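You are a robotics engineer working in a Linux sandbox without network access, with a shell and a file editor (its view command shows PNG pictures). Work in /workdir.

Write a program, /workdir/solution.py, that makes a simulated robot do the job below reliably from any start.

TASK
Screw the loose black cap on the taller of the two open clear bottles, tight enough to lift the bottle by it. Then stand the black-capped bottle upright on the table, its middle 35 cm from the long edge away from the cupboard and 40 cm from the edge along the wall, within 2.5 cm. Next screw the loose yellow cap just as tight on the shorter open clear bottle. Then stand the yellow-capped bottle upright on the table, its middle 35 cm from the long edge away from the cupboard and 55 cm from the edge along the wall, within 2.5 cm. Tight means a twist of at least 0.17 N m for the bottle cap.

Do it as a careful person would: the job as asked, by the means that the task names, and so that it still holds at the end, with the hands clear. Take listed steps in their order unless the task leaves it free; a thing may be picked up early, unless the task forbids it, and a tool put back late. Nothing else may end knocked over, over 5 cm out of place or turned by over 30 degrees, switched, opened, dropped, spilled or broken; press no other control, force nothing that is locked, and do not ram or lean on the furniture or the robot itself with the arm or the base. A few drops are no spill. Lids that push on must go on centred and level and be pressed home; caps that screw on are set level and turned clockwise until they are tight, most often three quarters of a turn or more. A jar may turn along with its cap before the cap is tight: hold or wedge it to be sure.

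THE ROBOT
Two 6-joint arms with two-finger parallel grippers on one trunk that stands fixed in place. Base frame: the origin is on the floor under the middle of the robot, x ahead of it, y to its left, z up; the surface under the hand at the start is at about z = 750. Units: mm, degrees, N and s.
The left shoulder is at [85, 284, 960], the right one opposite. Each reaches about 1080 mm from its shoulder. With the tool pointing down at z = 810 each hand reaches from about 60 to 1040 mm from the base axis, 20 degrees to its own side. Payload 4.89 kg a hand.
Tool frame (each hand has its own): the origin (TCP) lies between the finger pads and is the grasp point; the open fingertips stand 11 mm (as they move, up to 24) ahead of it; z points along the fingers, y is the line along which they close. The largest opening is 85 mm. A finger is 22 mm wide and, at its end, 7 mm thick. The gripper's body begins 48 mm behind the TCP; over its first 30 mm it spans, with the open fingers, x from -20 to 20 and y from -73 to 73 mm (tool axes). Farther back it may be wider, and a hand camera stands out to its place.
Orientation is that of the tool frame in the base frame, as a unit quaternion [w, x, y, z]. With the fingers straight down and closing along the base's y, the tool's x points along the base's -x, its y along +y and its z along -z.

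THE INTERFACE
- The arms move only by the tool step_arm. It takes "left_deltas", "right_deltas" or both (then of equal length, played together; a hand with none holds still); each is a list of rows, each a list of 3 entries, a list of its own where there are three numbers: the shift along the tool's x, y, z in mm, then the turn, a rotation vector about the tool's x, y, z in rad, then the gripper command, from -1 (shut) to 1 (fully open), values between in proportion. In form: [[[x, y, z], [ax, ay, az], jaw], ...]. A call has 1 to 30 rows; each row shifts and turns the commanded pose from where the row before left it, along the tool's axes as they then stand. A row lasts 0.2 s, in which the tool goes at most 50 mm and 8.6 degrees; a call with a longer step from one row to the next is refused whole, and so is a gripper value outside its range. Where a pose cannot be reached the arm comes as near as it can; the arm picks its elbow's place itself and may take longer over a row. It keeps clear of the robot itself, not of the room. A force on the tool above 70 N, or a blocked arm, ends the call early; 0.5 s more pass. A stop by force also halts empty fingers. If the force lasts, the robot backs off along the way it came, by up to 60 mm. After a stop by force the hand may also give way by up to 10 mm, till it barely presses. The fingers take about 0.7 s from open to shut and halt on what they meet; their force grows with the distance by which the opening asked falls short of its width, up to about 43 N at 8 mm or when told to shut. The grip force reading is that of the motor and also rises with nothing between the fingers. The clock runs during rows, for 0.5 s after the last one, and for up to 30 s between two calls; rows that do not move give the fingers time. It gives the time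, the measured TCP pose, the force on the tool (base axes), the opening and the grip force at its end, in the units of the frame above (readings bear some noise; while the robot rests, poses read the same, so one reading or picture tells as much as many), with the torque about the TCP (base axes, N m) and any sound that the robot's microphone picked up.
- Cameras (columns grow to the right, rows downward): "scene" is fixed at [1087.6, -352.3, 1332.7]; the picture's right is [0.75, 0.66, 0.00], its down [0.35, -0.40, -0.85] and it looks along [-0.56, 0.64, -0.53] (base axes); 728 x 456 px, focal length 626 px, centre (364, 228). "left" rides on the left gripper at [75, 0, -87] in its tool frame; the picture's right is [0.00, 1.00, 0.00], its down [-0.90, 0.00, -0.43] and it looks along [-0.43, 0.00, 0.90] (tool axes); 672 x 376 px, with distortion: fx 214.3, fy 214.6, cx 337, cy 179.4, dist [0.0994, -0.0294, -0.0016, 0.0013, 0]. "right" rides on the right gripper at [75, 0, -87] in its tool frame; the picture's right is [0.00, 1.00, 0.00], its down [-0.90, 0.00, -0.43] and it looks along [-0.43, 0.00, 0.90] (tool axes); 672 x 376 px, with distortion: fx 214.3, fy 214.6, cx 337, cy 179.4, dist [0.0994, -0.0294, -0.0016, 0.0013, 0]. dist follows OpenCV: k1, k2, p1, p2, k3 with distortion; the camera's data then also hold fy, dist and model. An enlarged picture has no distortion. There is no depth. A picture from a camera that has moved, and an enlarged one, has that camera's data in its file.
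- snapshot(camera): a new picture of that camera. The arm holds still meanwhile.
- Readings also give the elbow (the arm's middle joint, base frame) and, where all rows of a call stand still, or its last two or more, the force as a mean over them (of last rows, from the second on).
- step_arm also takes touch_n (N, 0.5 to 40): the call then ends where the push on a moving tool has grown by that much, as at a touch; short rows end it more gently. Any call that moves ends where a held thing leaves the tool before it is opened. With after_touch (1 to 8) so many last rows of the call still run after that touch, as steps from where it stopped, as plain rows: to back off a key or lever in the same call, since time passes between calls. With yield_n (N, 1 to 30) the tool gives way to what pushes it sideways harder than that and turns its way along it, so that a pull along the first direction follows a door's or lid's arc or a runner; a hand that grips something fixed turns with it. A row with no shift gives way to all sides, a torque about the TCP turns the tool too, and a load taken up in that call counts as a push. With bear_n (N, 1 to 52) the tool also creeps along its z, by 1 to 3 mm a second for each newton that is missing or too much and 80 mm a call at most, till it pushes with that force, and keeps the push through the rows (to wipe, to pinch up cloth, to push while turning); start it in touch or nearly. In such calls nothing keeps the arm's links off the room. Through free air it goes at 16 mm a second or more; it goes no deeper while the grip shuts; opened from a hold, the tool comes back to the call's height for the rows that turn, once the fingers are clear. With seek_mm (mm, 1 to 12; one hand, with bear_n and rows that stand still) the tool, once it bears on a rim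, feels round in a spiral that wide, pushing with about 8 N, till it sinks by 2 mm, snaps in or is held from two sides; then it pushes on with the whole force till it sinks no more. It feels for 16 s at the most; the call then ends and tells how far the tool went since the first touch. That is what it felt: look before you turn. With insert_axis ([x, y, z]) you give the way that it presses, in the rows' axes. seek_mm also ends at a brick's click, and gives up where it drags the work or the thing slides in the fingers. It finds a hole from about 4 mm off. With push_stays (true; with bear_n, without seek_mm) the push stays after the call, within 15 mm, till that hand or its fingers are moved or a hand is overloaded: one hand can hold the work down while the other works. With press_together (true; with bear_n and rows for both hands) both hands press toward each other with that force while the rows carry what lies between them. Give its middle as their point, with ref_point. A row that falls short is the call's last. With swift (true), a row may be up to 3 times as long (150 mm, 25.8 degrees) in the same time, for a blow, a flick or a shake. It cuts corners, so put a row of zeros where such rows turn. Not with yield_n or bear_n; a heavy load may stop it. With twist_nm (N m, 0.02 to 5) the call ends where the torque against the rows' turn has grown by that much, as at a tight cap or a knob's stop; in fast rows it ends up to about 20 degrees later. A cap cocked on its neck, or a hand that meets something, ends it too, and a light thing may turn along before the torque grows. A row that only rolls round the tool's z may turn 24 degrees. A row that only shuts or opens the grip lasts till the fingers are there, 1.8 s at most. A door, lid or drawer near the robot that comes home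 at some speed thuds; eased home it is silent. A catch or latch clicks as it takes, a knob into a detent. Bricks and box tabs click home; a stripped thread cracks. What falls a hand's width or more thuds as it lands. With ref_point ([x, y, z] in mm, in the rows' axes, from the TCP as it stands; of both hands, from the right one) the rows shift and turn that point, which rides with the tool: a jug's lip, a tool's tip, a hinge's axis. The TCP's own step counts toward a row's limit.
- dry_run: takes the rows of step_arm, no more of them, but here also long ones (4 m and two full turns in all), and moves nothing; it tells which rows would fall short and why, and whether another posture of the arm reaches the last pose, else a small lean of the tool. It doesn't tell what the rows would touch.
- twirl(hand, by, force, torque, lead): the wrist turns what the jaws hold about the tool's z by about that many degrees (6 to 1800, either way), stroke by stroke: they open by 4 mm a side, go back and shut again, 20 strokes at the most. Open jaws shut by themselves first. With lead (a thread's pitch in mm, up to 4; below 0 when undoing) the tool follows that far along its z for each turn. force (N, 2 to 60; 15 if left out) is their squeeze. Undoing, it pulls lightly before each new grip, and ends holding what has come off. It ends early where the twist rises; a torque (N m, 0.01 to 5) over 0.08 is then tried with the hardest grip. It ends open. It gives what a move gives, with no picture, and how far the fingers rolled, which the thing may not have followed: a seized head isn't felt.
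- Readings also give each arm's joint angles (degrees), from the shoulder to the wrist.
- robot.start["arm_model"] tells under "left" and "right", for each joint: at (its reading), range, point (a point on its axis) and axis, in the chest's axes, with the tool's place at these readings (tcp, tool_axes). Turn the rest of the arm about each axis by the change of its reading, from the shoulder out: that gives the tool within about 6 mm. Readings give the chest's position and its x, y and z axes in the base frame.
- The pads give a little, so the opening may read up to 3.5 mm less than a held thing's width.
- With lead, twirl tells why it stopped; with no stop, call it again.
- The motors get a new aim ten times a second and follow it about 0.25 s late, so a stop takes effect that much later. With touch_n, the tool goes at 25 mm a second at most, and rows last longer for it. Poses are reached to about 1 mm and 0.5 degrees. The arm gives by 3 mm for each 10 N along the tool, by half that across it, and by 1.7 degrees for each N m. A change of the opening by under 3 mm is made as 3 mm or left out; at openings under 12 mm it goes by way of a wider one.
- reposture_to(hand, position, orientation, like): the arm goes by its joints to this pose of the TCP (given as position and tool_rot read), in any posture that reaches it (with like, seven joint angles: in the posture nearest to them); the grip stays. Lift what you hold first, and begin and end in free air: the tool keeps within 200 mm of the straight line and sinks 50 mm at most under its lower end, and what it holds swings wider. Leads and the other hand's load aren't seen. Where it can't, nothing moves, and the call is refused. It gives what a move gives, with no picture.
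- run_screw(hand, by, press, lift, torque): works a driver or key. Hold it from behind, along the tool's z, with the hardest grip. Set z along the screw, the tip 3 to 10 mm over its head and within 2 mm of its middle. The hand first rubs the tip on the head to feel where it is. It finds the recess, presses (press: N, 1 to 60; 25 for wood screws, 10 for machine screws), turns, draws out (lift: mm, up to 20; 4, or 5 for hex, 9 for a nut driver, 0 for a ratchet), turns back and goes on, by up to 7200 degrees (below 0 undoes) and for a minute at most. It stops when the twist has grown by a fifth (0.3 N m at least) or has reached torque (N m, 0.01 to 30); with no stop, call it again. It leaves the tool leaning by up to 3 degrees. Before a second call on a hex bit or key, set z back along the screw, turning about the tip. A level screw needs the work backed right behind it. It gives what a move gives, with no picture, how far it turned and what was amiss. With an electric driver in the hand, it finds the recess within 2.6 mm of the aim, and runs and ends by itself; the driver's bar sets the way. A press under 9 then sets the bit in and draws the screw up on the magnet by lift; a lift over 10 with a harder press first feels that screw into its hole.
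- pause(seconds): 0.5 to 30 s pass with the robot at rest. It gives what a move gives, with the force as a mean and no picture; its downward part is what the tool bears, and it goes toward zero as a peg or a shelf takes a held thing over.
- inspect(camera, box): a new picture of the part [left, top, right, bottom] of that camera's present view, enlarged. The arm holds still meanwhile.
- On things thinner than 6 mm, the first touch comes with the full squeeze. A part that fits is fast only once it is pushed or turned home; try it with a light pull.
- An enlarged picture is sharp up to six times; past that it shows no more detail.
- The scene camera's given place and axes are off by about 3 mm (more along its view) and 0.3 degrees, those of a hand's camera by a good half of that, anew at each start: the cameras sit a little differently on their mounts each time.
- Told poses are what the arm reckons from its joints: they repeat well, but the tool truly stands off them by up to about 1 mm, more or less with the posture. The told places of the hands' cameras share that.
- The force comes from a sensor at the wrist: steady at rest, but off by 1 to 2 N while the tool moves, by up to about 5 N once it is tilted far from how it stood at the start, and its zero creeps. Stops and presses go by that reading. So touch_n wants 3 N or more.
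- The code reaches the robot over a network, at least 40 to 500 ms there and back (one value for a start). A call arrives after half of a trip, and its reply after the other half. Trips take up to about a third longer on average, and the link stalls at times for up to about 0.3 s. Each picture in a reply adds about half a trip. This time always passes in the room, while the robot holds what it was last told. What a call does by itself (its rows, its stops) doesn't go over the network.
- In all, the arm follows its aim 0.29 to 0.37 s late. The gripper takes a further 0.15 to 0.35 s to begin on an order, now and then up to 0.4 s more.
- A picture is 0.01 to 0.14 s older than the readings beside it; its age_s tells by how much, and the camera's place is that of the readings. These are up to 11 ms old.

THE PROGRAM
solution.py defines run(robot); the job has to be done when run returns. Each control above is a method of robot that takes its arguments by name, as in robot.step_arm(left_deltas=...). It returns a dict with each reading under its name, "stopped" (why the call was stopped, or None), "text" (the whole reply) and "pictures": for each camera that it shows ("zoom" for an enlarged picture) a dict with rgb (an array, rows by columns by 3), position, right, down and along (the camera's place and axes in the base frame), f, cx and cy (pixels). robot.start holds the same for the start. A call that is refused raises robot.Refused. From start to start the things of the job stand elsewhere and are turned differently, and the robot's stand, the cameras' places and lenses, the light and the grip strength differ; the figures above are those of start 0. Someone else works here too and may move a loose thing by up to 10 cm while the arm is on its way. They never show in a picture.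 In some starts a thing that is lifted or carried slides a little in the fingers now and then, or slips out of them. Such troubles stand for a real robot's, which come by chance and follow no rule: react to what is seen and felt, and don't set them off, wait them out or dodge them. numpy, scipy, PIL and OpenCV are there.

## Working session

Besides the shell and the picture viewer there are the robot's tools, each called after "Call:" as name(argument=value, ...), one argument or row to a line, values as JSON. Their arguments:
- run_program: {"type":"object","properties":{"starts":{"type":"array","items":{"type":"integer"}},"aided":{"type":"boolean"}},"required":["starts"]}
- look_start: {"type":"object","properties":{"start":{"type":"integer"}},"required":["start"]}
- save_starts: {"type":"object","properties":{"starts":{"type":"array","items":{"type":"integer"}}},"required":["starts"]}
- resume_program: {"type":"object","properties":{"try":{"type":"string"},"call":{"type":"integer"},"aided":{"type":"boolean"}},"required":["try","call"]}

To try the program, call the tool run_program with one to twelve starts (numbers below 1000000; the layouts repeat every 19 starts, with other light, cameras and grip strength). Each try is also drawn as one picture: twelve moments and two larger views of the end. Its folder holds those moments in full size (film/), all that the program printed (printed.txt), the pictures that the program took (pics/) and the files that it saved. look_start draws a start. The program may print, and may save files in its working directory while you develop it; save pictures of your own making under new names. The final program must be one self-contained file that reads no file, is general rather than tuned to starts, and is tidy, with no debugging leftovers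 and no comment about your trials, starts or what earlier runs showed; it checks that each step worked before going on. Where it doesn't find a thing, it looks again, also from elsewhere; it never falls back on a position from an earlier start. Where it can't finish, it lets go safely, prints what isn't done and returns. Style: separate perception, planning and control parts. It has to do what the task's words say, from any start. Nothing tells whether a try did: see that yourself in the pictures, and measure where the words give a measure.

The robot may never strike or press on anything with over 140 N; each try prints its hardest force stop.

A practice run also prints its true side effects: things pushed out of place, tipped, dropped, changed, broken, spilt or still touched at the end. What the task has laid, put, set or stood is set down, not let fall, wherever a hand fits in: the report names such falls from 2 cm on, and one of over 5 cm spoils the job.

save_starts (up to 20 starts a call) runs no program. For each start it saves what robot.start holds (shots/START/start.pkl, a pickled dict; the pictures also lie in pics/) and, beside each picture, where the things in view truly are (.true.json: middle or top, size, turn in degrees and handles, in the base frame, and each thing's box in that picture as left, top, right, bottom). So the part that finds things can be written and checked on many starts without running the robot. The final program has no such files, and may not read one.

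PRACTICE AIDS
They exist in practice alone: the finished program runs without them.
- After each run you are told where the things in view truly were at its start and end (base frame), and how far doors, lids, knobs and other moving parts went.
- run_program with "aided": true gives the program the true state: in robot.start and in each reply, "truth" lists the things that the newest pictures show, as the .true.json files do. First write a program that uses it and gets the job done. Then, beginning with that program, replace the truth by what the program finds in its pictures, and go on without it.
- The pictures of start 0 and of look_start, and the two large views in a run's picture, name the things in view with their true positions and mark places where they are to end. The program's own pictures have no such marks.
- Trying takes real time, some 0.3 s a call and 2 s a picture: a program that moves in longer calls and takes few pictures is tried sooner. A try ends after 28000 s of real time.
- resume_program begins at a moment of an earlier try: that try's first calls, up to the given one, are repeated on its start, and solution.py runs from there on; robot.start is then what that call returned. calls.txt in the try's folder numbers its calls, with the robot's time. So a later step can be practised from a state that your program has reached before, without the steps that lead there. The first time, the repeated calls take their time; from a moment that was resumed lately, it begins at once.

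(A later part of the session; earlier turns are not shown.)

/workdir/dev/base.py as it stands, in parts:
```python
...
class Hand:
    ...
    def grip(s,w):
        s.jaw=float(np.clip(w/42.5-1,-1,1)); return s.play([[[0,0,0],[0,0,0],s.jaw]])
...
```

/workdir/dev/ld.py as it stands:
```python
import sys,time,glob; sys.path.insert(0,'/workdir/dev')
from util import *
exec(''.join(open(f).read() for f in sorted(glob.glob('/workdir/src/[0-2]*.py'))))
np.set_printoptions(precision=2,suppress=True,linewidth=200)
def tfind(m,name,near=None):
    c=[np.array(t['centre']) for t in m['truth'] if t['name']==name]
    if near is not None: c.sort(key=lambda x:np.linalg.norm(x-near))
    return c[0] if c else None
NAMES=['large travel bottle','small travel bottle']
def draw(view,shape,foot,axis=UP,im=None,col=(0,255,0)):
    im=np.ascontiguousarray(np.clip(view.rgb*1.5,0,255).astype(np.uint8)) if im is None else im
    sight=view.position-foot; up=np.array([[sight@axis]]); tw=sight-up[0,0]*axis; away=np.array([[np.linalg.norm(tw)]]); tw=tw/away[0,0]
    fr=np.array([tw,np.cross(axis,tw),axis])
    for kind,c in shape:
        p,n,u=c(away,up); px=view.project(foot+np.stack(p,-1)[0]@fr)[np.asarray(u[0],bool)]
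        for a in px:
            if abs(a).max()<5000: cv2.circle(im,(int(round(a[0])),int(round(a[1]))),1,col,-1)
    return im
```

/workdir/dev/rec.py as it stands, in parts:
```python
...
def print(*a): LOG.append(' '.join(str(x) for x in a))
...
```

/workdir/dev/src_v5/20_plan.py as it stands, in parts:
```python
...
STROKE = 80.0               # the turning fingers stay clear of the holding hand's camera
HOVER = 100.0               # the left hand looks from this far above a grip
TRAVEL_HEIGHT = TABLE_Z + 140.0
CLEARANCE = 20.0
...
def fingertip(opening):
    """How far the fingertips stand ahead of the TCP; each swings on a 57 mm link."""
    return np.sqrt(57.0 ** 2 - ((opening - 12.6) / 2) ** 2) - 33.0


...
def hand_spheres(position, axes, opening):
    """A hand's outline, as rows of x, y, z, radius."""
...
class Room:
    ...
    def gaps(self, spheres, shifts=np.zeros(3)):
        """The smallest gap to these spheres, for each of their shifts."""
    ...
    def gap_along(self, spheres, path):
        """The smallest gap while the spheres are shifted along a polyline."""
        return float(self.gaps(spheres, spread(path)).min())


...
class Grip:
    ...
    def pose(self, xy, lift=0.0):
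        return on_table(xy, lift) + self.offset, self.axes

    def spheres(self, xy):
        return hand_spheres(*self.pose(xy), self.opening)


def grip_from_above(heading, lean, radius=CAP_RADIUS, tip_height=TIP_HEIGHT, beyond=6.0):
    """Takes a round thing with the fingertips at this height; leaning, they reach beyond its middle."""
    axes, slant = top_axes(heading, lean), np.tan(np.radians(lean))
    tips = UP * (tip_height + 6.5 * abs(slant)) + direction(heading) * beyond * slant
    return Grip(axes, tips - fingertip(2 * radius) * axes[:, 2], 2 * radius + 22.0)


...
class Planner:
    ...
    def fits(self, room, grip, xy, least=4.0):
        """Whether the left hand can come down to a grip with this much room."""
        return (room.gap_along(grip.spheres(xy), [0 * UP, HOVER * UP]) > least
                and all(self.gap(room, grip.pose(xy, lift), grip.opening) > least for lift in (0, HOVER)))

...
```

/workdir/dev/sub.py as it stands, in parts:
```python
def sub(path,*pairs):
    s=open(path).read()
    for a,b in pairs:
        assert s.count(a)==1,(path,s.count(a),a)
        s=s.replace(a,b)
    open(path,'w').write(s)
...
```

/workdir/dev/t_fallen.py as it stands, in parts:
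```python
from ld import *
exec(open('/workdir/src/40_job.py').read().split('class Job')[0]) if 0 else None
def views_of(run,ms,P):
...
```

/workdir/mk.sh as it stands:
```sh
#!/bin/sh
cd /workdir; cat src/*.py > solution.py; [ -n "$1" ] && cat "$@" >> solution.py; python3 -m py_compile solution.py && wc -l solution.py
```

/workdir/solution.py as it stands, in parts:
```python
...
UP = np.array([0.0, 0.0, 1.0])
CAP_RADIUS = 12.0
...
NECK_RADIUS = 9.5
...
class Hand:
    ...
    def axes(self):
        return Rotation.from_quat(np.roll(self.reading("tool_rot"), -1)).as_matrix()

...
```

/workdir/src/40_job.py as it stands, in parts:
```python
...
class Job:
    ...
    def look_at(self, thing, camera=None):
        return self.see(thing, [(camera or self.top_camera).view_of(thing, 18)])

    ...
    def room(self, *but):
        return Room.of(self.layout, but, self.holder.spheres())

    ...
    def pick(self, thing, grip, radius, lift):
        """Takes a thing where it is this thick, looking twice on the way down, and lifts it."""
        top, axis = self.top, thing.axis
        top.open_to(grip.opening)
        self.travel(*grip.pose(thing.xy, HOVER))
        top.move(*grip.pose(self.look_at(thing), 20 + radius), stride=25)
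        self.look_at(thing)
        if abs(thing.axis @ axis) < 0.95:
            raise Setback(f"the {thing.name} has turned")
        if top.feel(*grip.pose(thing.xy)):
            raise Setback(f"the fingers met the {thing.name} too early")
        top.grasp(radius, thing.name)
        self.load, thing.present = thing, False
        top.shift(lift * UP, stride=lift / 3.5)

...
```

```bash
cd /workdir && cat dev/t_plan.py dev/t_moved.py; nproc; cd dev; (time PYTHONPATH=..:. python3 t_right.py) 2>&1 | tail -30 > /tmp/right_before.txt; cat /tmp/right_before.txt
```

```text
from ld import *
def layout_of(i):
    s=load(i); T=truth(i); P=Planner(s)
    g=lambda n:[np.array(t['centre'][:2]) for t in T if t['name']==n and (n!='bottle cap' or t['centre'][2]<770)]
    caps=sorted(g('bottle cap'),key=lambda c:-c[1]); bots=[g('large travel bottle')[0],g('small travel bottle')[0]]
    table=Table(caps[0]+[-120,370],0.)
    jar=np.array([on_table(table.place((360+a,800+b)),z) for a in range(-30,31,10) for b in range(-30,31,10) for z in range(8,60,10)])
    L=Layout(table,bottles_of_the_job(),cKDTree(jar))
    for b,xy,c in zip(L.bottles,bots,caps): b.xy,b.cap.xy=xy,c; b.present=b.cap.present=True
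    return P,L
def one(i):
    P,L=layout_of(i); out=[]; table=L.table
    for b in L.bottles:
        t0=time.time(); h=P.hold(L,b,b.xy)
        if h is None:
            o=b.xy; b.xy=P.spot_to_cap(L,b); out.append(f'{o-table.corner}->{b.xy-table.corner}'); h=P.hold(L,b,b.xy)
        b.cap.present=False; b.capped=b.tight=True
        goal=table.place(b.place); c=P.carry(L,b,goal); b.xy=goal
        out.append('H %.0f carry %s n%d t%.1f |'%(h,bearing(c[0].axes).round(),len(c[1]),time.time()-t0))
    return ' '.join([str(i),str(table.corner.round())]+out)
if __name__=='__main__':
    from multiprocessing import Pool
    print(*Pool().map(one,range(19)),sep='\n')
from t_plan import *
def one(i):
    rng=np.random.default_rng(100+i); out=[]; P,L=layout_of(i)
    parked=(np.array([540.0, -280.0, 980.0]), side_axes(50, 32)); H=np.vstack([hand_spheres(*parked,85),P.holder.links(P.holder.solve(*parked,SIDE_POSTURE))])
    for k in range(16):
        P,L=layout_of(i); b=L.bottles[k%2]; t=b if k<10 else b.cap; o=t.xy
        while True:
            t.xy=o+direction(rng.uniform(-180,180))[:2]*rng.uniform(60,100)
            if Room.of(L,[t]).gaps(np.array([(*t.xy,760,t.radius)]))[0]>10: break
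        where=(t.xy-L.table.corner).round().tolist(); log=[]; t0=time.time()
        def clear(xy,reach,but):
            near=[x for x in L.things([but]) if apart(x.xy,xy)<reach]
            for x in near:
                if x in L.bottles: s=P.spot_aside(L,x,xy); assert s is not None,'aside'; x.xy=s; log.append('B')
                else: r=P.righting(Room.of(L,[x],H),x,[xy]); assert r,'capaside'; x.xy=r[2].xy; log.append('c')
            return near
        try:
            for b in L.bottles:
                c=b.cap
                for n in range(6):
                    room=Room.of(L,[c],H)
                    if P.cap_grip(room,c): break
                    r=P.righting(room,c)
                    if r or not clear(c.xy,ASIDE-10,c): assert r,'cap'; c.xy=r[2].xy; log.append('t')
                if P.hold(L,b,b.xy) is None:
                    s=P.spot_to_cap(L,b); assert s is not None,'spot'; b.xy=s; log.append('r')
                c.present=False; b.capped=b.tight=True; goal=L.table.place(b.place); clear(goal,60,b)
                assert P.carry(L,b,goal),'carry'; b.xy=goal; log.append('|')
        except AssertionError as e: log.append('FAIL '+str(e))
        out.append((''.join(log),i,t.name,where,L.table.corner.tolist(),round(time.time()-t0)))
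    return out
from multiprocessing import Pool
import collections
R=sum(Pool().map(one,range(19)),[]); print(sorted(collections.Counter(r[0] for r in R).items()),max(r[-1] for r in R)); print(*[r for r in R if 'FAIL' in r[0]],sep='\n')
2
Traceback (most recent call last):
  File "/workdir/dev/t_right.py", line 1, in <module>
    from t_plan import *
  File "/workdir/dev/t_plan.py", line 1, in <module>
    from ld import *
  File "/workdir/dev/ld.py", line 2, in <module>
    from util import *
  File "/workdir/dev/util.py", line 1, in <module>
    import pickle, json, numpy as np, cv2
ModuleNotFoundError: No module named 'cv2'

real	0m0.086s
user	0m0.123s
sys	0m0.016s
```

```bash
cd /workdir/dev; for t in t_plan t_right t_touch t_moved; do (time python3 $t.py) > /tmp/${t}_before.txt 2>&1; done; tail -n 25 /tmp/t_*_before.txt
```

```text
==> /tmp/t_moved_before.txt <==
[('r|r|', 36), ('r||', 114), ('t||', 1), ('|r|', 47), ('||', 106)] 10


real	2m35.674s
user	4m59.779s
sys	0m0.342s

==> /tmp/t_plan_before.txt <==
0 [530. 650.] [ 323. -431.]->[ 180. -470.] H 23 carry [-15.   0.] n2 t2.2 | H 43 carry [-15.  10.] n2 t0.2 |
1 [480. 600.] H 51 carry [-15.   0.] n2 t0.1 | H 37 carry [-30.   0.] n2 t0.1 |
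2 [530. 650.] [ 164. -431.]->[ 180. -470.] H 73 carry [-15.   0.] n2 t0.6 | H 41 carry [-15.  10.] n2 t0.2 |
3 [530. 600.] [ 171. -425.]->[ 210. -440.] H 70 carry [-15.   0.] n2 t0.7 | [ 299. -673.]->[ 270. -620.] H 38 carry [-30.  10.] n2 t0.5 |
4 [580. 650.] [ 303. -416.]->[ 240. -470.] H 48 carry [-15.  10.] n2 t1.4 | [ 297. -599.]->[ 270. -560.] H 43 carry [-15.  20.] n2 t0.7 |
5 [480. 600.] H 63 carry [-15.   0.] n2 t0.1 | H 38 carry [-30.   0.] n2 t0.1 |
6 [530. 600.] H 71 carry [-15.   0.] n2 t0.1 | H 39 carry [-30.  10.] n2 t0.1 |
7 [530. 600.] H 59 carry [-15.   0.] n2 t0.1 | H 39 carry [-30.  10.] n2 t0.1 |
8 [580. 600.] H 57 carry [-15.  10.] n2 t0.1 | [ 209. -689.]->[ 210. -650.] H 37 carry [-30.  20.] n2 t0.6 |
9 [530. 650.] H 50 carry [-15.   0.] n2 t0.1 | H 38 carry [-15.  10.] n2 t0.1 |
10 [530. 600.] [ 220. -435.]->[ 270. -380.] H 51 carry [-15.   0.] n2 t0.7 | H 42 carry [-30.  10.] n2 t0.1 |
11 [530. 650.] H 51 carry [-15.   0.] n2 t0.1 | H 43 carry [-15.  10.] n2 t0.1 |
12 [530. 650.] H 61 carry [-15.   0.] n2 t0.1 | H 40 carry [-15.  10.] n2 t0.1 |
13 [530. 600.] H 35 carry [-15.   0.] n2 t0.1 | H 37 carry [-30.  10.] n2 t0.1 |
14 [530. 600.] [ 251. -470.]->[ 270. -620.] H 48 carry [-15.   0.] n2 t2.3 | H 64 carry [-30.  10.] n2 t0.2 |
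15 [580. 650.] H 47 carry [-15.  10.] n2 t0.2 | [ 260. -691.]->[ 240. -650.] H 39 carry [-15.  20.] n2 t0.6 |
16 [530. 600.] [ 188. -404.]->[ 270. -380.] H 51 carry [-15.   0.] n2 t0.9 | H 37 carry [-30.  10.] n2 t0.1 |
17 [530. 600.] H 62 carry [-15.   0.] n2 t0.1 | H 40 carry [-30.  10.] n2 t0.1 |
18 [530. 650.] [ 292. -410.]->[ 300. -440.] H 49 carry [-15.   0.] n2 t0.3 | H 40 carry [-15.  10.] n2 t0.2 |

real	0m7.755s
user	0m15.144s
sys	0m0.059s

==> /tmp/t_right_before.txt <==
Counter({2: 137, 1: 73, -1: 17, 3: 1}) 2
(-1, 'taller bottle', [415.0, -620.0], 15, 94, [480.0, 600.0], 1)
(-1, 'shorter bottle', [387.0, -548.0], -10, 249, [530.0, 600.0], 0)
(-1, 'black cap', [352.0, -662.0], -180, 66, [480.0, 600.0], 2)
(-1, 'yellow cap', [361.0, -650.0], -163, 96, [530.0, 600.0], 2)
(-1, 'shorter bottle', [397.0, -571.0], 5, 202, [530.0, 600.0], 1)
(-1, 'black cap', [316.0, -717.0], -180, 57, [530.0, 650.0], 2)
(-1, 'yellow cap', [374.0, -718.0], -170, 107, [530.0, 650.0], 1)
(-1, 'yellow cap', [383.0, -716.0], 75, 115, [530.0, 650.0], 1)
(-1, 'black cap', [413.0, -671.0], -58, 186, [530.0, 600.0], 2)
(-1, 'shorter bottle', [351.0, -692.0], -134, 275, [530.0, 650.0], 1)
(-1, 'yellow cap', [409.0, -721.0], 137, 170, [530.0, 650.0], 1)
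(-1, 'taller bottle', [270.0, -743.0], -138, 91, [530.0, 600.0], 1)
(-1, 'shorter bottle', [401.0, -634.0], 172, 222, [530.0, 600.0], 1)
(-1, 'black cap', [420.0, -649.0], 124, 166, [580.0, 650.0], 2)
(-1, 'yellow cap', [244.0, -732.0], -61, 44, [580.0, 650.0], 1)
(-1, 'black cap', [424.0, -588.0], -121, 267, [530.0, 600.0], 1)
(-1, 'yellow cap', [393.0, -703.0], 161, 141, [530.0, 650.0], 1)

real	1m11.945s
user	2m17.217s
sys	0m0.260s

==> /tmp/t_touch_before.txt <==
[((0, 't'), 2), ((0, 'tt'), 36), ((1, 'Bctt'), 1), ((1, 't'), 3), ((1, 'tt'), 33), ((1, 'ttt'), 1), ((2, ''), 16), ((2, 'B'), 5), ((2, 'BB'), 1), ((2, 'Bt'), 2), ((2, 't'), 14), ((3, 'Btt'), 5), ((3, 'tt'), 28), ((3, 'ttt'), 5), ((4, 'BBtt'), 1), ((4, 'Bct'), 1), ((4, 'Bt'), 7), ((4, 'Btt'), 7), ((4, 't'), 5), ((4, 'tt'), 16), ((4, 'ttt'), 1)]


real	0m57.361s
user	1m52.698s
sys	0m0.231s
```

```bash
cd /workdir && PYTHONPATH=dev:$PYTHONPATH python3 - <<'E'
from sub import *
sub('src/20_plan.py',
 ("HOVER = 100.0               # the left hand looks from this far above a grip\n",
  "HOVER = 100.0               # the left hand looks from this far above a grip\n"
  "LAST_LOOK = 20.0            # and again from this far, plus the radius of what it takes\n"
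  "CAMERA_PLACE = (75.0, 0.0, -87.0)       # on a hand, in its tool's axes\n"),
 ("""        return hand_spheres(*self.pose(xy), self.opening)

""", """        return hand_spheres(*self.pose(xy), self.opening)

    def sight(self, xy):
        \"\"\"The cone from the camera, at its last look, to near where the fingertips are going, as spheres.\"\"\"
        camera = self.pose(xy, LAST_LOOK + NECK_RADIUS)[0] + self.axes @ CAMERA_PLACE
        tips = self.pose(xy)[0] + fingertip(2 * CAP_RADIUS) * self.axes[:, 2]
        return np.linspace([*camera, 0.0], [*tips, CAP_RADIUS], 16)[:-3]

"""),
 ("""        \"\"\"Whether the left hand can come down to a grip with this much room.\"\"\"
        return (room.gap_along(grip.spheres(xy), [0 * UP, HOVER * UP]) > least
""", """        \"\"\"Whether the left hand can come down to a grip with this much room, and see what it takes.\"\"\"
        return (room.gap_along(grip.spheres(xy), [0 * UP, HOVER * UP]) > least and room.gaps(grip.sight(xy))[0] > 0
"""))
sub('src/40_job.py', ("self.look_at(thing), 20 + radius)", "self.look_at(thing), LAST_LOOK + radius)"))
E
./mk.sh; awk 'length>120' solution.py; cd dev; for t in t_plan t_right t_touch t_moved; do (time python3 $t.py) > /tmp/${t}_after.txt 2>&1; done; diff <(sed 's/ t[0-9.]* / /g' /tmp/t_plan_before.txt | head -19) <(sed 's/ t[0-9.]* / /g' /tmp/t_plan_after.txt | head -19); tail -n 26 /tmp/t_{right,touch,moved}_after.txt
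```

```text
1514 solution.py
==> /tmp/t_right_after.txt <==
Counter({2: 137, 1: 73, -1: 17, 3: 1}) 2
(-1, 'taller bottle', [415.0, -620.0], 15, 94, [480.0, 600.0], 1)
(-1, 'shorter bottle', [387.0, -548.0], -10, 249, [530.0, 600.0], 0)
(-1, 'black cap', [352.0, -662.0], -180, 66, [480.0, 600.0], 2)
(-1, 'yellow cap', [361.0, -650.0], -163, 96, [530.0, 600.0], 2)
(-1, 'shorter bottle', [397.0, -571.0], 5, 202, [530.0, 600.0], 1)
(-1, 'black cap', [316.0, -717.0], -180, 57, [530.0, 650.0], 2)
(-1, 'yellow cap', [374.0, -718.0], -170, 107, [530.0, 650.0], 1)
(-1, 'yellow cap', [383.0, -716.0], 75, 115, [530.0, 650.0], 1)
(-1, 'black cap', [413.0, -671.0], -58, 186, [530.0, 600.0], 2)
(-1, 'shorter bottle', [351.0, -692.0], -134, 275, [530.0, 650.0], 1)
(-1, 'yellow cap', [409.0, -721.0], 137, 170, [530.0, 650.0], 1)
(-1, 'taller bottle', [270.0, -743.0], -138, 91, [530.0, 600.0], 1)
(-1, 'shorter bottle', [401.0, -634.0], 172, 222, [530.0, 600.0], 1)
(-1, 'black cap', [420.0, -649.0], 124, 166, [580.0, 650.0], 2)
(-1, 'yellow cap', [244.0, -732.0], -61, 44, [580.0, 650.0], 1)
(-1, 'black cap', [424.0, -588.0], -121, 267, [530.0, 600.0], 1)
(-1, 'yellow cap', [393.0, -703.0], 161, 141, [530.0, 650.0], 1)

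real	1m18.658s
user	2m29.856s
sys	0m0.302s

==> /tmp/t_touch_after.txt <==
[((0, 't'), 2), ((0, 'tt'), 36), ((1, 'Bctt'), 1), ((1, 't'), 3), ((1, 'tt'), 33), ((1, 'ttt'), 1), ((2, ''), 15), ((2, 'B'), 5), ((2, 'BB'), 1), ((2, 'Bt'), 2), ((2, 't'), 15), ((3, 'Btt'), 5), ((3, 'tt'), 28), ((3, 'ttt'), 5), ((4, 'BBtt'), 1), ((4, 'Bct'), 1), ((4, 'Bt'), 7), ((4, 'Btt'), 7), ((4, 't'), 5), ((4, 'tt'), 16), ((4, 'ttt'), 1)]


real	0m56.643s
user	1m50.414s
sys	0m0.288s

==> /tmp/t_moved_after.txt <==
[('r|r|', 36), ('r||', 109), ('t||', 6), ('|r|', 47), ('||', 106)] 7


real	2m36.801s
user	4m58.860s
sys	0m0.316s
```

Call:
run_program(
  starts=[337071],
  aided=false,
)

```text
start 337071: the program ran to its end; ended at 702 s after 397 calls; force stops 0; side effects: none; picture: runs/019_start337071/film.png
truly, at the start (base frame, mm): large travel bottle middle [798.0, 220.0, 803.0], turned 85.0 degrees; table top top [1000.0, 25.0, 750.0], turned 0.0 degrees; small travel bottle middle [816.0, 74.0, 785.0], turned 32.0 degrees; bottle cap middle [650.0, 280.0, 758.0], turned 0.0 degrees; bottle cap middle [650.0, 110.0, 758.0], turned 0.0 degrees; jar lid middle [890.0, -150.0, 779.0], turned 0.0 degrees; travel jar middle [890.0, -150.0, 766.0], turned 0.0 degrees; bottle cap middle [900.0, -280.0, 831.0], turned -85.0 degrees
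truly, at the end (base frame, mm): large travel bottle middle [881.0, 251.0, 803.0], turned 83.0 degrees; table top top [1000.0, 25.0, 750.0], turned 0.0 degrees; small travel bottle middle [882.0, 103.0, 785.0], turned 29.0 degrees; bottle cap middle [882.0, 103.0, 816.0], turned 109.0 degrees; bottle cap middle [900.0, -280.0, 831.0], turned -85.0 degrees; medium travel bottle middle [900.0, -280.0, 793.0], turned -85.0 degrees; bottle cap middle [881.0, 251.0, 851.0], turned 91.0 degrees; jar lid middle [890.0, -150.0, 779.0], turned 0.0 degrees; travel jar middle [890.0, -150.0, 766.0], turned 0.0 degrees; kitchen scale tare button middle [854.0, -515.0, 769.0], slid to -0.0 (shut 0.0, open 2.0)
truly, parts that move: kitchen scale tare button slides from 0 (shut) to 2 (open) mm: -0 at the start, -0 to -0 on the way, -0 at the end; white spray button slides from 0 (shut) to 5 (open) mm: -0 at the start, -0 to -0 on the way, -0 at the end; blue spray button slides from 0 (shut) to 5 (open) mm: -0 at the start, -0 to -0 on the way, -0 at the end
The black cap is tight.
The taller bottle stands at its place.
The yellow cap is tight.
The shorter bottle stands at its place.
The job is done.
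```

Call:
resume_program(
  try="018_start337071",
  call=78,
  aided=false,
)

```text
start 337071: the program crashed; ended at 154 s after 0 calls; force stops 0; side effects: none; picture: runs/020_start337071/film.png
truly, at the start (base frame, mm): large travel bottle middle [798.0, 220.0, 803.0], turned 85.0 degrees; table top top [1000.0, 25.0, 750.0], turned 0.0 degrees; small travel bottle middle [816.0, 74.0, 785.0], turned 32.0 degrees; bottle cap middle [650.0, 280.0, 758.0], turned 0.0 degrees; bottle cap middle [650.0, 110.0, 758.0], turned 0.0 degrees; jar lid middle [890.0, -150.0, 779.0], turned 0.0 degrees; travel jar middle [890.0, -150.0, 766.0], turned 0.0 degrees; bottle cap middle [900.0, -280.0, 831.0], turned -85.0 degrees
truly, at the end (base frame, mm): large travel bottle middle [802.0, -28.0, 803.0], turned 85.0 degrees; table top top [1000.0, 25.0, 750.0], turned 0.0 degrees; small travel bottle middle [816.0, 74.0, 785.0], turned 32.0 degrees; bottle cap middle [900.0, -280.0, 831.0], turned -85.0 degrees; bottle cap middle [650.0, 110.0, 758.0], turned 0.0 degrees; medium travel bottle middle [900.0, -280.0, 793.0], turned -85.0 degrees; white spray button middle [999.0, 496.0, 859.0], slid to -0.0 (shut 0.0, open 5.0); spray hood middle [999.0, 496.0, 856.0], turned -25.0 degrees; jar lid middle [890.0, -150.0, 779.0], turned 0.0 degrees; spray top middle [999.0, 496.0, 803.0], turned -25.0 degrees; travel jar middle [890.0, -150.0, 766.0], turned 0.0 degrees; kitchen scale tare button middle [854.0, -515.0, 769.0], slid to -0.0 (shut 0.0, open 2.0); slim spray bottle middle [999.0, 496.0, 795.0], turned -25.0 degrees
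truly, parts that move: kitchen scale tare button slides from 0 (shut) to 2 (open) mm: -0 at the start, -0 to -0 on the way, -0 at the end; white spray button slides from 0 (shut) to 5 (open) mm: -0 at the start, -0 to -0 on the way, -0 at the end; blue spray button slides from 0 (shut) to 5 (open) mm: -0 at the start, -0 to -0 on the way, -0 at the end
Traceback (most recent call last):
  File "solution.py", line 1513, in run
    undone = Job(robot).run()
             ~~~^^^^^^^
  File "solution.py", line 1136, in __init__
    self.top_camera = Camera(link, "left", hands, self.top)
                      ~~~~~~^^^^^^^^^^^^^^^^^^^^^^^^^^^^^^^
  File "solution.py", line 1077, in __init__
    self.first = self.developed(link.readings["pictures"][name])
                                ~~~~~~~~~~~~~~~~~~~~~~~~~^^^^^^
KeyError: 'left'
```

```bash
cd /workdir && cat > dev/res.py <<'E'


_run = run


def run(robot):
    robot.start["pictures"] = {n: robot.snapshot(camera=n)["pictures"][n] for n in ("left", "right", "scene")}
    _run(robot)
E
./mk.sh dev/res.py
```

```text
1522 solution.py
```

Call:
resume_program(
  try="018_start337071",
  call=78,
  aided=false,
)

```text
start 337071: the program ran to its end; ended at 1593 s after 855 calls; force stops 0; side effects: travel/cap on the floor; picture: runs/021_start337071/film.png
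truly, at the start (base frame, mm): large travel bottle middle [798.0, 220.0, 803.0], turned 85.0 degrees; table top top [1000.0, 25.0, 750.0], turned 0.0 degrees; small travel bottle middle [816.0, 74.0, 785.0], turned 32.0 degrees; bottle cap middle [650.0, 280.0, 758.0], turned 0.0 degrees; bottle cap middle [650.0, 110.0, 758.0], turned 0.0 degrees; jar lid middle [890.0, -150.0, 779.0], turned 0.0 degrees; travel jar middle [890.0, -150.0, 766.0], turned 0.0 degrees; bottle cap middle [900.0, -280.0, 831.0], turned -85.0 degrees
truly, at the end (base frame, mm): large travel bottle middle [881.0, 252.0, 803.0], turned 84.0 degrees; table top top [1000.0, 25.0, 750.0], turned 0.0 degrees; small travel bottle middle [816.0, 74.0, 785.0], turned 32.0 degrees; bottle cap middle [900.0, -280.0, 831.0], turned -85.0 degrees; bottle cap middle [881.0, 252.0, 851.0], turned -99.0 degrees; medium travel bottle middle [900.0, -280.0, 793.0], turned -85.0 degrees; jar lid middle [890.0, -150.0, 779.0], turned 0.0 degrees; travel jar middle [890.0, -150.0, 766.0], turned 0.0 degrees; kitchen scale tare button middle [854.0, -515.0, 769.0], slid to -0.0 (shut 0.0, open 2.0)
truly, parts that move: white spray button slides from 0 (shut) to 5 (open) mm: -0 at the start, -0 to -0 on the way, -0 at the end; kitchen scale tare button slides from 0 (shut) to 2 (open) mm: -0 at the start, -0 to -0 on the way, -0 at the end; blue spray button slides from 0 (shut) to 5 (open) mm: -0 at the start, -0 to -0 on the way, -0 at the end
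The black cap is tight.
The taller bottle stands at its place.
Looking again: the held thing slipped out.
Looking again: the yellow cap was not found.
Looking again: the yellow cap was not found.
Looking again: the yellow cap was not found.
Looking again: the yellow cap was not found.
Looking again: the yellow cap was not found.
Looking again: the yellow cap was not found.
Looking again: the yellow cap was not found.
Looking again: the yellow cap was not found.
Looking again: the yellow cap was not found.
Looking again: the yellow cap was not found.
Looking again: the yellow cap was not found.
Looking again: the yellow cap was not found.
Looking again: the yellow cap was not found.
Looking again: the yellow cap was not found.
Looking again: the yellow cap was not found.
Looking again: the yellow cap was not found.
Looking again: the yellow cap was not found.
Looking again: the yellow cap was not found.
Looking again: the yellow cap was not found.
Looking again: the yellow cap was not found.
Looking again: the yellow cap was not found.
Looking again: the yellow cap was not found.
Looking again: the yellow cap was not found.
Looking again: the yellow cap was not found.
Looking again: the yellow cap was not found.
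Looking again: the yellow cap was not found.
Looking again: the yellow cap was not found.
Looking again: the yellow cap was not found.
Looking again: the yellow cap was not found.
Looking again: the yellow cap was not found.
Looking again: the yellow cap was not found.
Looking again: the yellow cap was not found.
Not done: screwing on the yellow cap; standing the shorter bottle at its place.
```

```bash
cd /workdir && ./mk.sh && awk '{print $1,$2,$4}' runs/021_start337071/calls.txt | python3 -c "
import sys
rows=[l.split() for l in sys.stdin]
s=''.join({'step_arm':'s','pause':'p','snapshot':'S','inspect':'I','reposture_to':'R'}.get(r[2],'?') for r in rows)
for i in range(0,500,100): print(i, rows[i][0], rows[i][1], s[i:i+100])
"; ls runs/021_start337071/film; cat dev/rec.py; cat dev/x1.py
```

```text
1514 solution.py
0 1 1.7 sRSSSSIISIISIIsSIIsIsIsIsIsIssIsIsssssssssIssIssIsssIsIsssIsIsssssssssssssssssSSSsRSSSSIISIISIIsSIIs
100 101 185.1 IsIsIsIsIsssIsIsssssssssssssIsssIsIsssssssssssIsIssIsssIsIsssssssssssIssIssIsssIsIsssIsIsssssssIssss
200 201 386.7 ppsppsssppsppsssppsppsssppsppsssppssssppsppsppsppsppsppsppsppsppsppsppsppsppsppsppsppsppsppsssssssss
300 301 558.5 ssSIISIISIIsSIIssIsIsssssssssIssssSIISIISIIsSIIsIssIssIssssIsssIssssIsIssssssssssssssssSIISIISIIsSII
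400 401 737.9 ssssSIISIISIIsSIIssssSIISIISIIsSIIssssSIISIISIIsSIIssssSIISIISIIsSIIssssSIISIISIIsSIIssssSIISIISIIsS
00_152s.png
01_207s.png
02_323s.png
03_446s.png
04_657s.png
05_829s.png
06_1048s.png
07_1214s.png
08_1325s.png
09_1405s.png
10_1517s.png
11_1593s.png


# ---- practice recorder (not part of the final program) ----
import pickle,builtins,sys,traceback
LOG=[]
def print(*a): LOG.append(' '.join(str(x) for x in a))
np.set_printoptions(precision=1,suppress=True)
def _where(depth=2):
    f=sys._getframe(depth); names=[]
    while f:
        if 'self' in f.f_locals and isinstance(f.f_locals['self'],Job): names.append(f.f_code.co_name)
        f=f.f_back
    return '<'.join(n for n in names if n not in('run','h','next_step','see','look_at'))
class Rec:
    def __init__(s,robot):
        s.robot=robot; s.Refused=robot.Refused; s.start=robot.start; s.meta=[]; s.n=0; s.last=robot.start; s.truth=None; s.calls=[]
    def __getattr__(s,name):
        def f(**k):
            s.n+=1; w=_where(); r=getattr(s.robot,name)(**k)
            if 'left_position' in r:
                s.last=r
                ex=[l[:150] for l in r['text'].split('\n') if not l.startswith(('stops so far','hardest','left_','right_','chest','time_s','left joints','right joints')) and 'as much as was asked' not in l and 'amount asked' not in l]
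                if ex: print('  !',s.n,r['time_s'],w,name,ex,r['left_position'],r['left_gripper_width'],r['right_gripper_width'])
                s.calls.append((s.n,w,name,{a:b for a,b in k.items() if 'deltas' not in a},{a:b for a,b in r.items() if a.startswith(('left','right','time','stopped'))}))
            if r.get('truth'): s.truth=r['truth']
            for c,p in r.get('pictures',{}).items():
                s.meta.append(dict(n=s.n,tag=w,camera=k.get('camera'),kind=c,cam={a:b for a,b in p.items() if a!='rgb'},truth=r.get('truth'),read={a:b for a,b in s.last.items() if a.startswith(('left','right','time'))}))
            return r
        return f
REC=None
def _near(xy,names=None):
    c=[t for t in (REC.truth or []) if 'centre' in t and (t['name'] in names if names else True)]
    if not c: return ''
    t=min(c,key=lambda t:apart(t['centre'],xy)); return 'err %s z %s tilt %s'%(np.array(xy[:2])-t['centre'][:2],t['centre'][2],t.get('tilt'))
_fits=[]
def _spy(name):
    g=globals()[name]
    def h(*a):
        r=g(*a); _fits.append(round(r[0],2)); return r
    globals()[name]=h
_spy('find_standing'); _spy('find_lying')
def _spy_find(cls,names):
    g=cls.find
    def h(self,views,reach):
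        _fits.clear(); xy=self.xy; r=g(self,views,reach)
        hol='hollow %.2f %.2f'%(hollowness(views,self.middle,-self.axis),hollowness(views,self.middle,self.axis)) if cls is Cap else ''
        print('  ',REC.n,_where(),self.name,_fits,self.xy,'up' if self.upright else round(heading_of(self.axis)) if self.lying else 'down',hol,'moved',self.xy-xy,_near(self.xy,names)); return r
    cls.find=h
_spy_find(Cap,['bottle cap']); _spy_find(Bottle,['large travel bottle','small travel bottle'])
_cc=camera_correction
def camera_correction(*a):
    r=_cc(*a); print('  correction',r); return r
_settle=Survey.settle
def _settle2(self,thing,scores,least,ranks,height,shades):
    pk=(scores==ndimage.maximum_filter(scores,15))&(scores>least*.8)
    _settle(self,thing,scores,least,ranks,height,shades)
    print('     ',thing.name,'L' if thing.lying else '',thing.present and thing.xy,[(f[:2].round().astype(int).tolist(),round(float(s),2),self.colour(f+height*UP)[:3]) for s,f in sorted(zip(scores[pk],self.grid[pk]),key=lambda a:-a[0])[:4]])
Survey.settle=_settle2
_ren=Survey.renew
def _renew(self):
    _ren(self); L=self.layout; print('  ',REC.n,'layout t',REC.last['time_s'],L.table.corner,round(L.table.heading,2),'capped',[bool(b.capped) for b in L.bottles],L.clutter.n)
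Survey.renew=_renew
def _wrap(name,after):
    g=getattr(Job,name)
    def h(self,*a,**k):
        r=g(self,*a,**k); print('  ',REC.n,name,after(self,r,*a)); return r
    setattr(Job,name,h)
_wrap('seat_cap',lambda s,r,b,rim,*a:s.top.position-rim-CAP_DEPTH*UP)
_fh=find_held_cap
def find_held_cap(*a):
    r=_fh(*a); print('  ',REC.n,'held cap',np.array(r)*[100,1]); return r
_wrap('run_down',lambda s,r,z:(r,float(round(s.top.reading('torque')[2]-z,2)),s.top.reading('wrist_force')))
_wrap('press_home',lambda s,r,z:(r,float(round(s.top.reading('torque')[2]-z,2)),s.top.reading('wrist_force')))
_wrap('turn_tight',lambda s,r,b,*a:(r,round(b.turned)))
_rt=Planner.righting
def _righting(self,room,thing,shunned=()):
    r=_rt(self,room,thing,shunned); print('   righting',thing.name,r and (bearing(r[0].axes),bearing(r[1][1]),r[2].xy,r[2].axis)); return r
Planner.righting=_righting
_run=run
def run(robot):
    global REC
    REC=Rec(robot)
    try: globals().get('experiment',_run)(REC)
    except Exception: print('CRASH',traceback.format_exc())
    finally:
        open('log.txt','w').write('\n'.join(LOG)+'\n'); builtins.print([l.replace('Looking again: ','')[:100] for l in LOG if l.startswith(('Looking','Not done','The job','CRASH'))][-6:],REC.last['time_s'])
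        pickle.dump(REC.meta,open('meta.pkl','wb')); pickle.dump(REC.calls,open('calls.pkl','wb'))


# ---- practice only: arranges bad states, then lets the job go on ----
def _quarter(job,thing,heading,before,after,spot,final):
    grip=grip_from_above(heading,before,thing.radius,beyond=0.1*thing.length if thing.lying else 6.0)
    turn=top_axes(final,after)@grip.axes.T
    moved=replace(thing,xy=np.array(spot),axis=turn@thing.axis)
    plan=grip,(moved.middle+turn@(grip.pose(thing.xy)[0]-thing.middle),turn@grip.axes),moved
    job.tip(thing,plan)
def _push_over(job,b,heading):
    top=job.top; top.open_to(0); d=direction(heading); h=wrapped(heading) if abs(wrapped(heading))<100 else wrapped(heading+180)
    job.travel(on_table(b.xy,b.length+10)-50*d,top_axes(h)); top.shift(b.length*0.55*d+40*d,stride=8); top.shift(60*UP)
def _drop(job,cap,height,lean,spot):
    grip=job.planner.cap_grip(job.room(cap),cap); job.pick(cap,grip,CAP_RADIUS,30)
    job.travel(on_table(spot,height+20),top_axes(0,lean),TABLE_Z); job.top.open_to(60); job.top.shift(40*UP)
def sc_caps(job):
    k,y=[b.cap for b in job.bottles]; o=job.planner.outward
    _quarter(job,k,o(k.xy)+90,45,-45,k.xy+[0,20],o(k.xy)+90); job.examine(k); print('  ARRANGED',k.axis)
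    _quarter(job,y,o(y.xy)+90,45,-45,y.xy,o(y.xy)+90); job.examine(y); print('  ARRANGED',y.axis)
    h=heading_of(y.axis); h=h if abs(wrapped(h))<=95 else h+180; s=np.sign(direction(h)@y.axis)
    t=top_axes(h,-45)@top_axes(h,45).T; a=45 if (t@y.axis)[2]<0 else -45
    _quarter(job,y,wrapped(h),a,-a,y.xy,o(y.xy)+90); job.examine(y); print('  ARRANGED',y.axis)
def sc_drop(job):
    k,y=[b.cap for b in job.bottles]
    _drop(job,k,100,20,k.xy+[30,0]); _drop(job,y,70,-20,y.xy+[20,0])
def sc_tall(job): _push_over(job,job.bottles[0],100)
def _drop_bottle(job,b,spot,heading,lean):
    grip,path=job.planner.carry(job.layout,b,b.xy); job.pick(b,grip,b.handle[0],40)
    job.travel(on_table(spot,b.length+22),top_axes(heading,lean),TABLE_Z); job.top.open_to(70); job.top.shift(40*UP); job.load=None; b.xy=np.array(spot)
def sc_small(job): b=job.bottles[1]; _drop_bottle(job,b,b.xy+[-20,40],-20,40)
def sc_small_capped(job):
    k,b=job.bottles; job.screw_on(k); job.clear_hands(); job.stand(k); job.screw_on(b); job.clear_hands(); _drop_bottle(job,b,job.layout.table.place((300,560)),10,40)
def sc_goal(job):
    y=job.bottles[1].cap; _drop(job,y,20,0,job.layout.table.place((335,420)))
def sc_tall2(job): b=job.bottles[0]; _drop_bottle(job,b,job.layout.table.place((230,470)),60,-35)
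def sc_capped(job):
    job.screw_on(job.bottles[0]); job.clear_hands(); _push_over(job,job.bottles[0],150)
def sc_neck(job):
    old=job.turn_tight
    def once(*a):
        job.turn_tight=old; job.bottles[0].capped=False; raise Setback('ARRANGED: cap left on the neck')
    job.turn_tight=once; job.screw_on(job.bottles[0])
def sc_unscrew(job):
    old=job.turn_tight
    def once(*a):
        job.turn_tight=old; old(*a); return False
    job.turn_tight=once; job.screw_on(job.bottles[0])
SC={(853,219):sc_caps,(694,219):sc_drop,(701,175):sc_tall,(704,171):sc_small,(883,234):sc_capped,(771,157):sc_neck,(828,160):sc_unscrew,(754,178):sc_small_capped,(754,182):sc_goal,(757,162):sc_tall2}
def experiment(robot):
    job=Job(robot); work=job.next_step
    big=[t for t in robot.start['truth'] if t['name']=='large travel bottle'][0]['centre']
    scenario=SC[min(SC,key=lambda k:apart(k,big))]
    def first():
        job.next_step=work; print('  SCENARIO',scenario.__name__); scenario(job); raise Setback('ARRANGED')
    job.next_step=first
    undone=job.run(); print("Not done: %s"%undone if undone else "The job is done.")
```

View /workdir/runs/021_start337071/film.png

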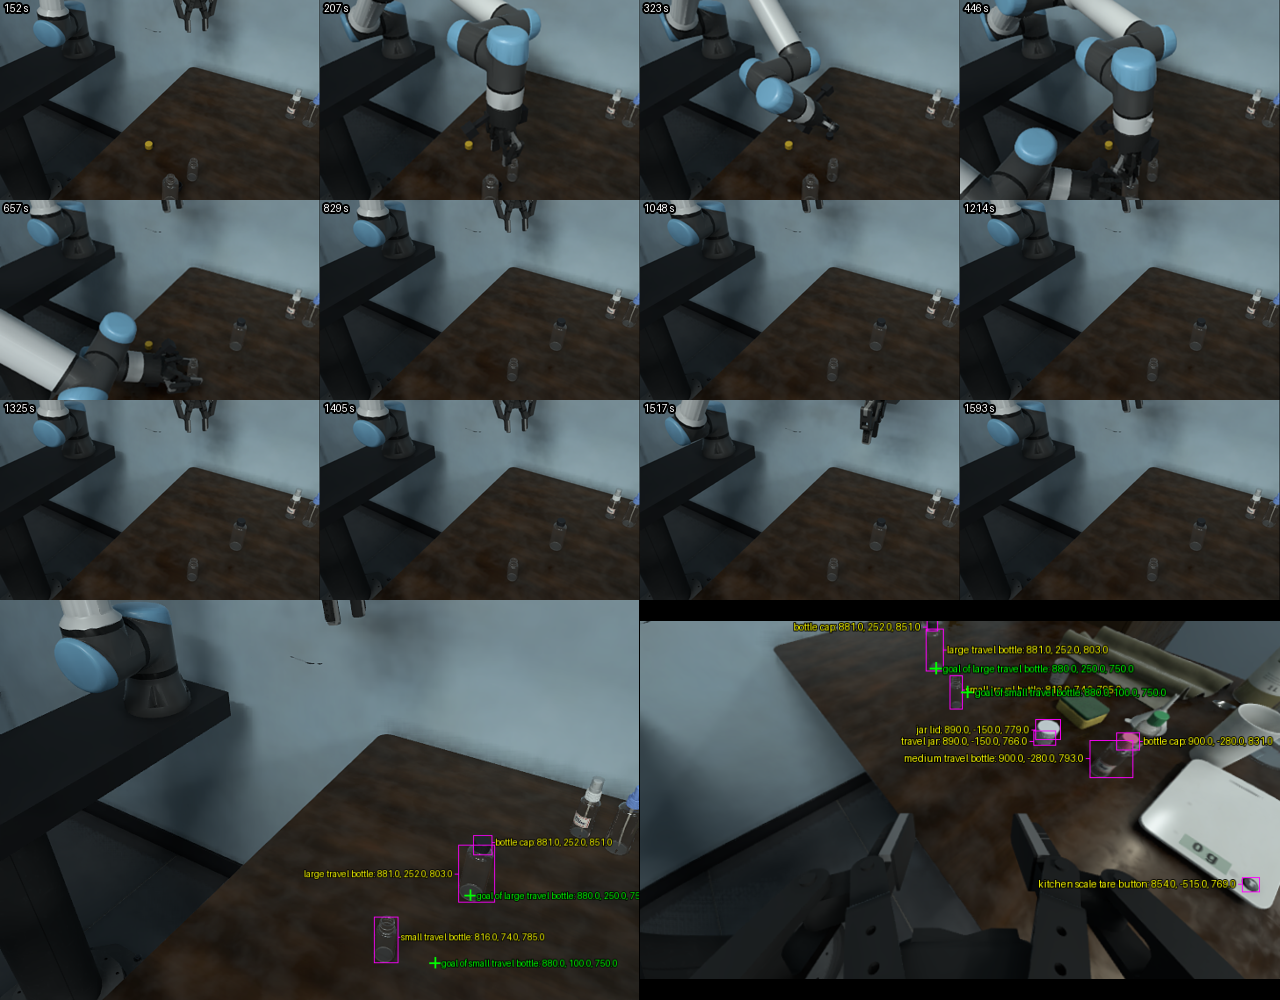

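```bash
cd /workdir && sed -n 366,390p runs/021_start337071/calls.txt; echo; echo normal; sed -n 60,79p runs/018_start337071/calls.txt; grep -h "left the tool\|slid" runs/01[0-6]*/log.txt | cut -c1-330 | head -40
```

```text
366 674.2 s step_arm
367 678.4 s step_arm
368 680.0 s step_arm
369 680.4 s inspect
370 682.4 s step_arm
371 682.8 s inspect
372 686.4 s step_arm
373 688.9 s step_arm
374 690.7 s step_arm
375 692.2 s step_arm
376 694.1 s step_arm
377 695.8 s step_arm
378 697.4 s step_arm
379 699.4 s step_arm
380 702.1 s step_arm
381 703.7 s step_arm
382 705.5 s step_arm
383 707.6 s step_arm
384 709.6 s step_arm
385 712.6 s step_arm
386 713.9 s step_arm
387 715.1 s step_arm
388 715.5 s snapshot
389 716.1 s inspect
390 716.7 s inspect

normal
60 117.8 s step_arm
61 118.2 s inspect
62 121.8 s step_arm
63 123.4 s step_arm
64 125.3 s step_arm
65 127.9 s step_arm
66 129.6 s step_arm
67 131.7 s step_arm
68 133.2 s step_arm
69 134.8 s step_arm
70 136.8 s step_arm
71 140.3 s step_arm
72 141.9 s step_arm
73 143.8 s step_arm
74 145.8 s step_arm
75 147.6 s step_arm
76 150.4 s step_arm
77 152.5 s step_arm
78 153.7 s step_arm
79 154.1 s snapshot
  ! 49 88.3 travel<seat_cap<screw_on step_arm ['stopped in row 6 (left hand): the held thing left the tool; the commanded pose is now the measured one'] [699.8, 230.1, 866.3] 0.0 38.4
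Looking again: the left hand was stopped: stopped in row 6 (left hand): the held thing left the tool; the commanded pose is now the measured one.
  ! 96 176.9 travel<seat_cap<screw_on step_arm ['heard: thud', 'stopped in row 13 (left hand): the held thing left the tool; the commanded pose is now the measured one'] [774.0, 179.3, 907.4] 0.0 38.4
Looking again: the left hand was stopped: stopped in row 13 (left hand): the held thing left the tool; the commanded pose is now the measured one.
Looking again: the cap has slid in the fingers.
Looking again: the cap has slid in the fingers.
  ! 246 371.6 travel<seat_cap<screw_on step_arm ['heard: thud', 'stopped in row 8 (left hand): the held thing left the tool; the commanded pose is now the measured one'] [725.7, 51.0, 899.8] 0.0 28.3
Looking again: the left hand was stopped: stopped in row 8 (left hand): the held thing left the tool; the commanded pose is now the measured one.
  ! 321 512.1 travel<put_cap_back<seat_cap<screw_on step_arm ['stopped in row 8 (left hand): the held thing left the tool; the commanded pose is now the measured one'] [766.6, 50.8, 792.0] 0.0 27.9
Looking again: the left hand was stopped: stopped in row 8 (left hand): the held thing left the tool; the commanded pose is now the measured one.
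  ! 511 848.6 travel<seat_cap<screw_on step_arm ['heard: thud', 'stopped in row 8 (left hand): the held thing left the tool; the commanded pose is now the measured one'] [771.4, 43.4, 900.1] 0.0 28.3
Looking again: the left hand was stopped: stopped in row 8 (left hand): the held thing left the tool; the commanded pose is now the measured one.
  ! 575 944.0 travel<seat_cap<screw_on step_arm ['heard: thud', 'stopped in row 8 (left hand): the held thing left the tool; the commanded pose is now the measured one'] [686.5, 99.0, 900.5] 0.0 27.9
Looking again: the left hand was stopped: stopped in row 8 (left hand): the held thing left the tool; the commanded pose is now the measured one.
  ! 712 1189.6 travel<put_cap_back<seat_cap<screw_on step_arm ['heard: thud', 'stopped in row 19 (left hand): the held thing left the tool; the commanded pose is now the measured one'] [668.2, 131.1, 901.8] 0.0 27.9
Looking again: the left hand was stopped: stopped in row 19 (left hand): the held thing left the tool; the commanded pose is now the measured one.
  ! 762 1271.5 travel<seat_cap<screw_on step_arm ['heard: thud', 'stopped in row 14 (left hand): the held thing left the tool; the commanded pose is now the measured one'] [655.0, -47.5, 919.8] 0.0 27.9
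Looking again: the left hand was stopped: stopped in row 14 (left hand): the held thing left the tool; the commanded pose is now the measured one.
  ! 821 1384.4 travel<put_cap_back<seat_cap<screw_on step_arm ['heard: thud', 'stopped in row 16 (left hand): the held thing left the tool; the commanded pose is now the measured one'] [655.7, -23.6, 900.9] 0.0 27.9
Looking again: the left hand was stopped: stopped in row 16 (left hand): the held thing left the tool; the commanded pose is now the measured one.
  ! 853 1437.8 carry<ready_bottle<screw_on step_arm ['stopped in row 3 (left hand): the held thing left the tool; the commanded pose is now the measured one'] [680.2, -119.5, 847.4] 0.0 59.5
Looking again: the left hand was stopped: stopped in row 3 (left hand): the held thing left the tool; the commanded pose is now the measured one.
  ! 36 54.6 carry<ready_bottle<screw_on step_arm ['stopped in row 18 (left hand): the held thing left the tool; the commanded pose is now the measured one'] [711.4, -51.3, 879.0] 0.0 85.2
Looking again: the left hand was stopped: stopped in row 18 (left hand): the held thing left the tool; the commanded pose is now the measured one.
  ! 37 62.7 carry<ready_bottle<screw_on step_arm ['stopped in row 10 (left hand): the held thing left the tool; the commanded pose is now the measured one'] [763.9, 180.3, 883.2] 0.0 85.1
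  ! 53 94.7 travel<seat_cap<screw_on step_arm ['heard: thud', 'stopped in row 6 (left hand): the held thing left the tool; the commanded pose is now the measured one'] [761.2, 197.7, 901.3] 0.0 38.4
  ! 66 105.8 travel<seat_cap<screw_on step_arm ['stopped in row 3 (left hand): the held thing left the tool; the commanded pose is now the measured one'] [701.6, 77.6, 896.7] 0.0 37.6
  ! 139 222.5 seat_cap<screw_on step_arm ['stopped in row 6 (left hand): the held thing left the tool; the commanded pose is now the measured one'] [704.6, 61.9, 792.4] 0.0 38.4
```

```bash
cd /workdir && cat > solution.py <<'E'
def run(robot):
    print(robot.start["text"][:900])
    for _ in range(7):
        robot.snapshot(camera="scene")
    robot.snapshot(camera="left")
    robot.snapshot(camera="right")
E
```

```text
(no output)
```

Call:
resume_program(
  try="021_start337071",
  call=377,
  aided=false,
)

```text
start 337071: the program ran to its end; ended at 701 s after 9 calls; force stops 0; side effects: travel is still touched; picture: runs/022_start337071/film.png
truly, at the start (base frame, mm): large travel bottle middle [798.0, 220.0, 803.0], turned 85.0 degrees; table top top [1000.0, 25.0, 750.0], turned 0.0 degrees; small travel bottle middle [816.0, 74.0, 785.0], turned 32.0 degrees; bottle cap middle [650.0, 280.0, 758.0], turned 0.0 degrees; bottle cap middle [650.0, 110.0, 758.0], turned 0.0 degrees; jar lid middle [890.0, -150.0, 779.0], turned 0.0 degrees; travel jar middle [890.0, -150.0, 766.0], turned 0.0 degrees; bottle cap middle [900.0, -280.0, 831.0], turned -85.0 degrees
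truly, at the end (base frame, mm): large travel bottle middle [813.0, 264.0, 803.0], turned 83.0 degrees; table top top [1000.0, 25.0, 750.0], turned 0.0 degrees; small travel bottle middle [816.0, 74.0, 785.0], turned 32.0 degrees; bottle cap middle [650.0, 110.0, 758.0], turned 0.0 degrees; bottle cap middle [813.0, 264.0, 851.0], turned -87.0 degrees; travel jar middle [890.0, -150.0, 766.0], turned 0.0 degrees; dosing cup middle [1095.0, -30.0, 774.0], turned -70.0 degrees; sponge middle [1020.0, -150.0, 766.0]
truly, parts that move: white spray button slides from 0 (shut) to 5 (open) mm: -0 at the start, -0 to -0 on the way, -0 at the end; kitchen scale tare button slides from 0 (shut) to 2 (open) mm: -0 at the start, -0 to -0 on the way, -0 at the end; blue spray button slides from 0 (shut) to 5 (open) mm: -0 at the start, -0 to -0 on the way, -0 at the end; pump swivel turns from 0 (shut) to 360 (open) degrees: 0 at the start, 0 to 0 on the way, 0 at the end
time_s: 695.1
left_position: [643.0, 69.1, 925.6]
left_tool_rot: [0.0, 0.018, 1.0, -0.002]
left_wrist_force: [0.4, -0.5, -1.1]
left_mean force: [0.51, -0.26, -1.01]
left_torque: [0.08, 0.06, -0.01]
left_gripper_width: 8.0
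left_grip_force: 0.0
left_joint angles: [19.6, 29.5, 0.0, 84.9, 114.5, 89.8, 17.5]
left_elbow: [255.0, 343.0, 1330.0]
right_position: [813.2, 70.3, 777.4]
right_tool_rot: [-0.211, 0.761, 0.302, 0.534]
right_wrist_force: [0.1, -3.5, -0.5]
right_mean force: [0.14, -3.54, -0.46]
right_torque: [0.26, -0.08, 0.38]
right_gripper_width: 28.0
right_grip_force: 34.9
right_joint angles: [18.2, 60.9, 0.0, 62.2, 11.4, -66.5, -9.1]
right_elbow: [411.1, -297.1, 1167.0]
left joints allow a turn about the tool's z of: [190.0, -150.0]
chest position: [-0.1, -0.1, 959.9]
chest axes: [[1.0, 0.0, 0.0], [0.0, 1.0, 0.0], [0.0, 0.0, 1.0]]
```

```bash
cd /workdir && ./mk.sh && ls runs/022*/pics
```

```text
1514 solution.py
429_scene.json
429_scene.png
430_scene.json
430_scene.png
431_scene.json
431_scene.png
432_scene.json
432_scene.png
433_scene.json
433_scene.png
434_scene.json
434_scene.png
435_scene.json
435_scene.png
436_left.json
436_left.png
437_right.json
437_right.png
```

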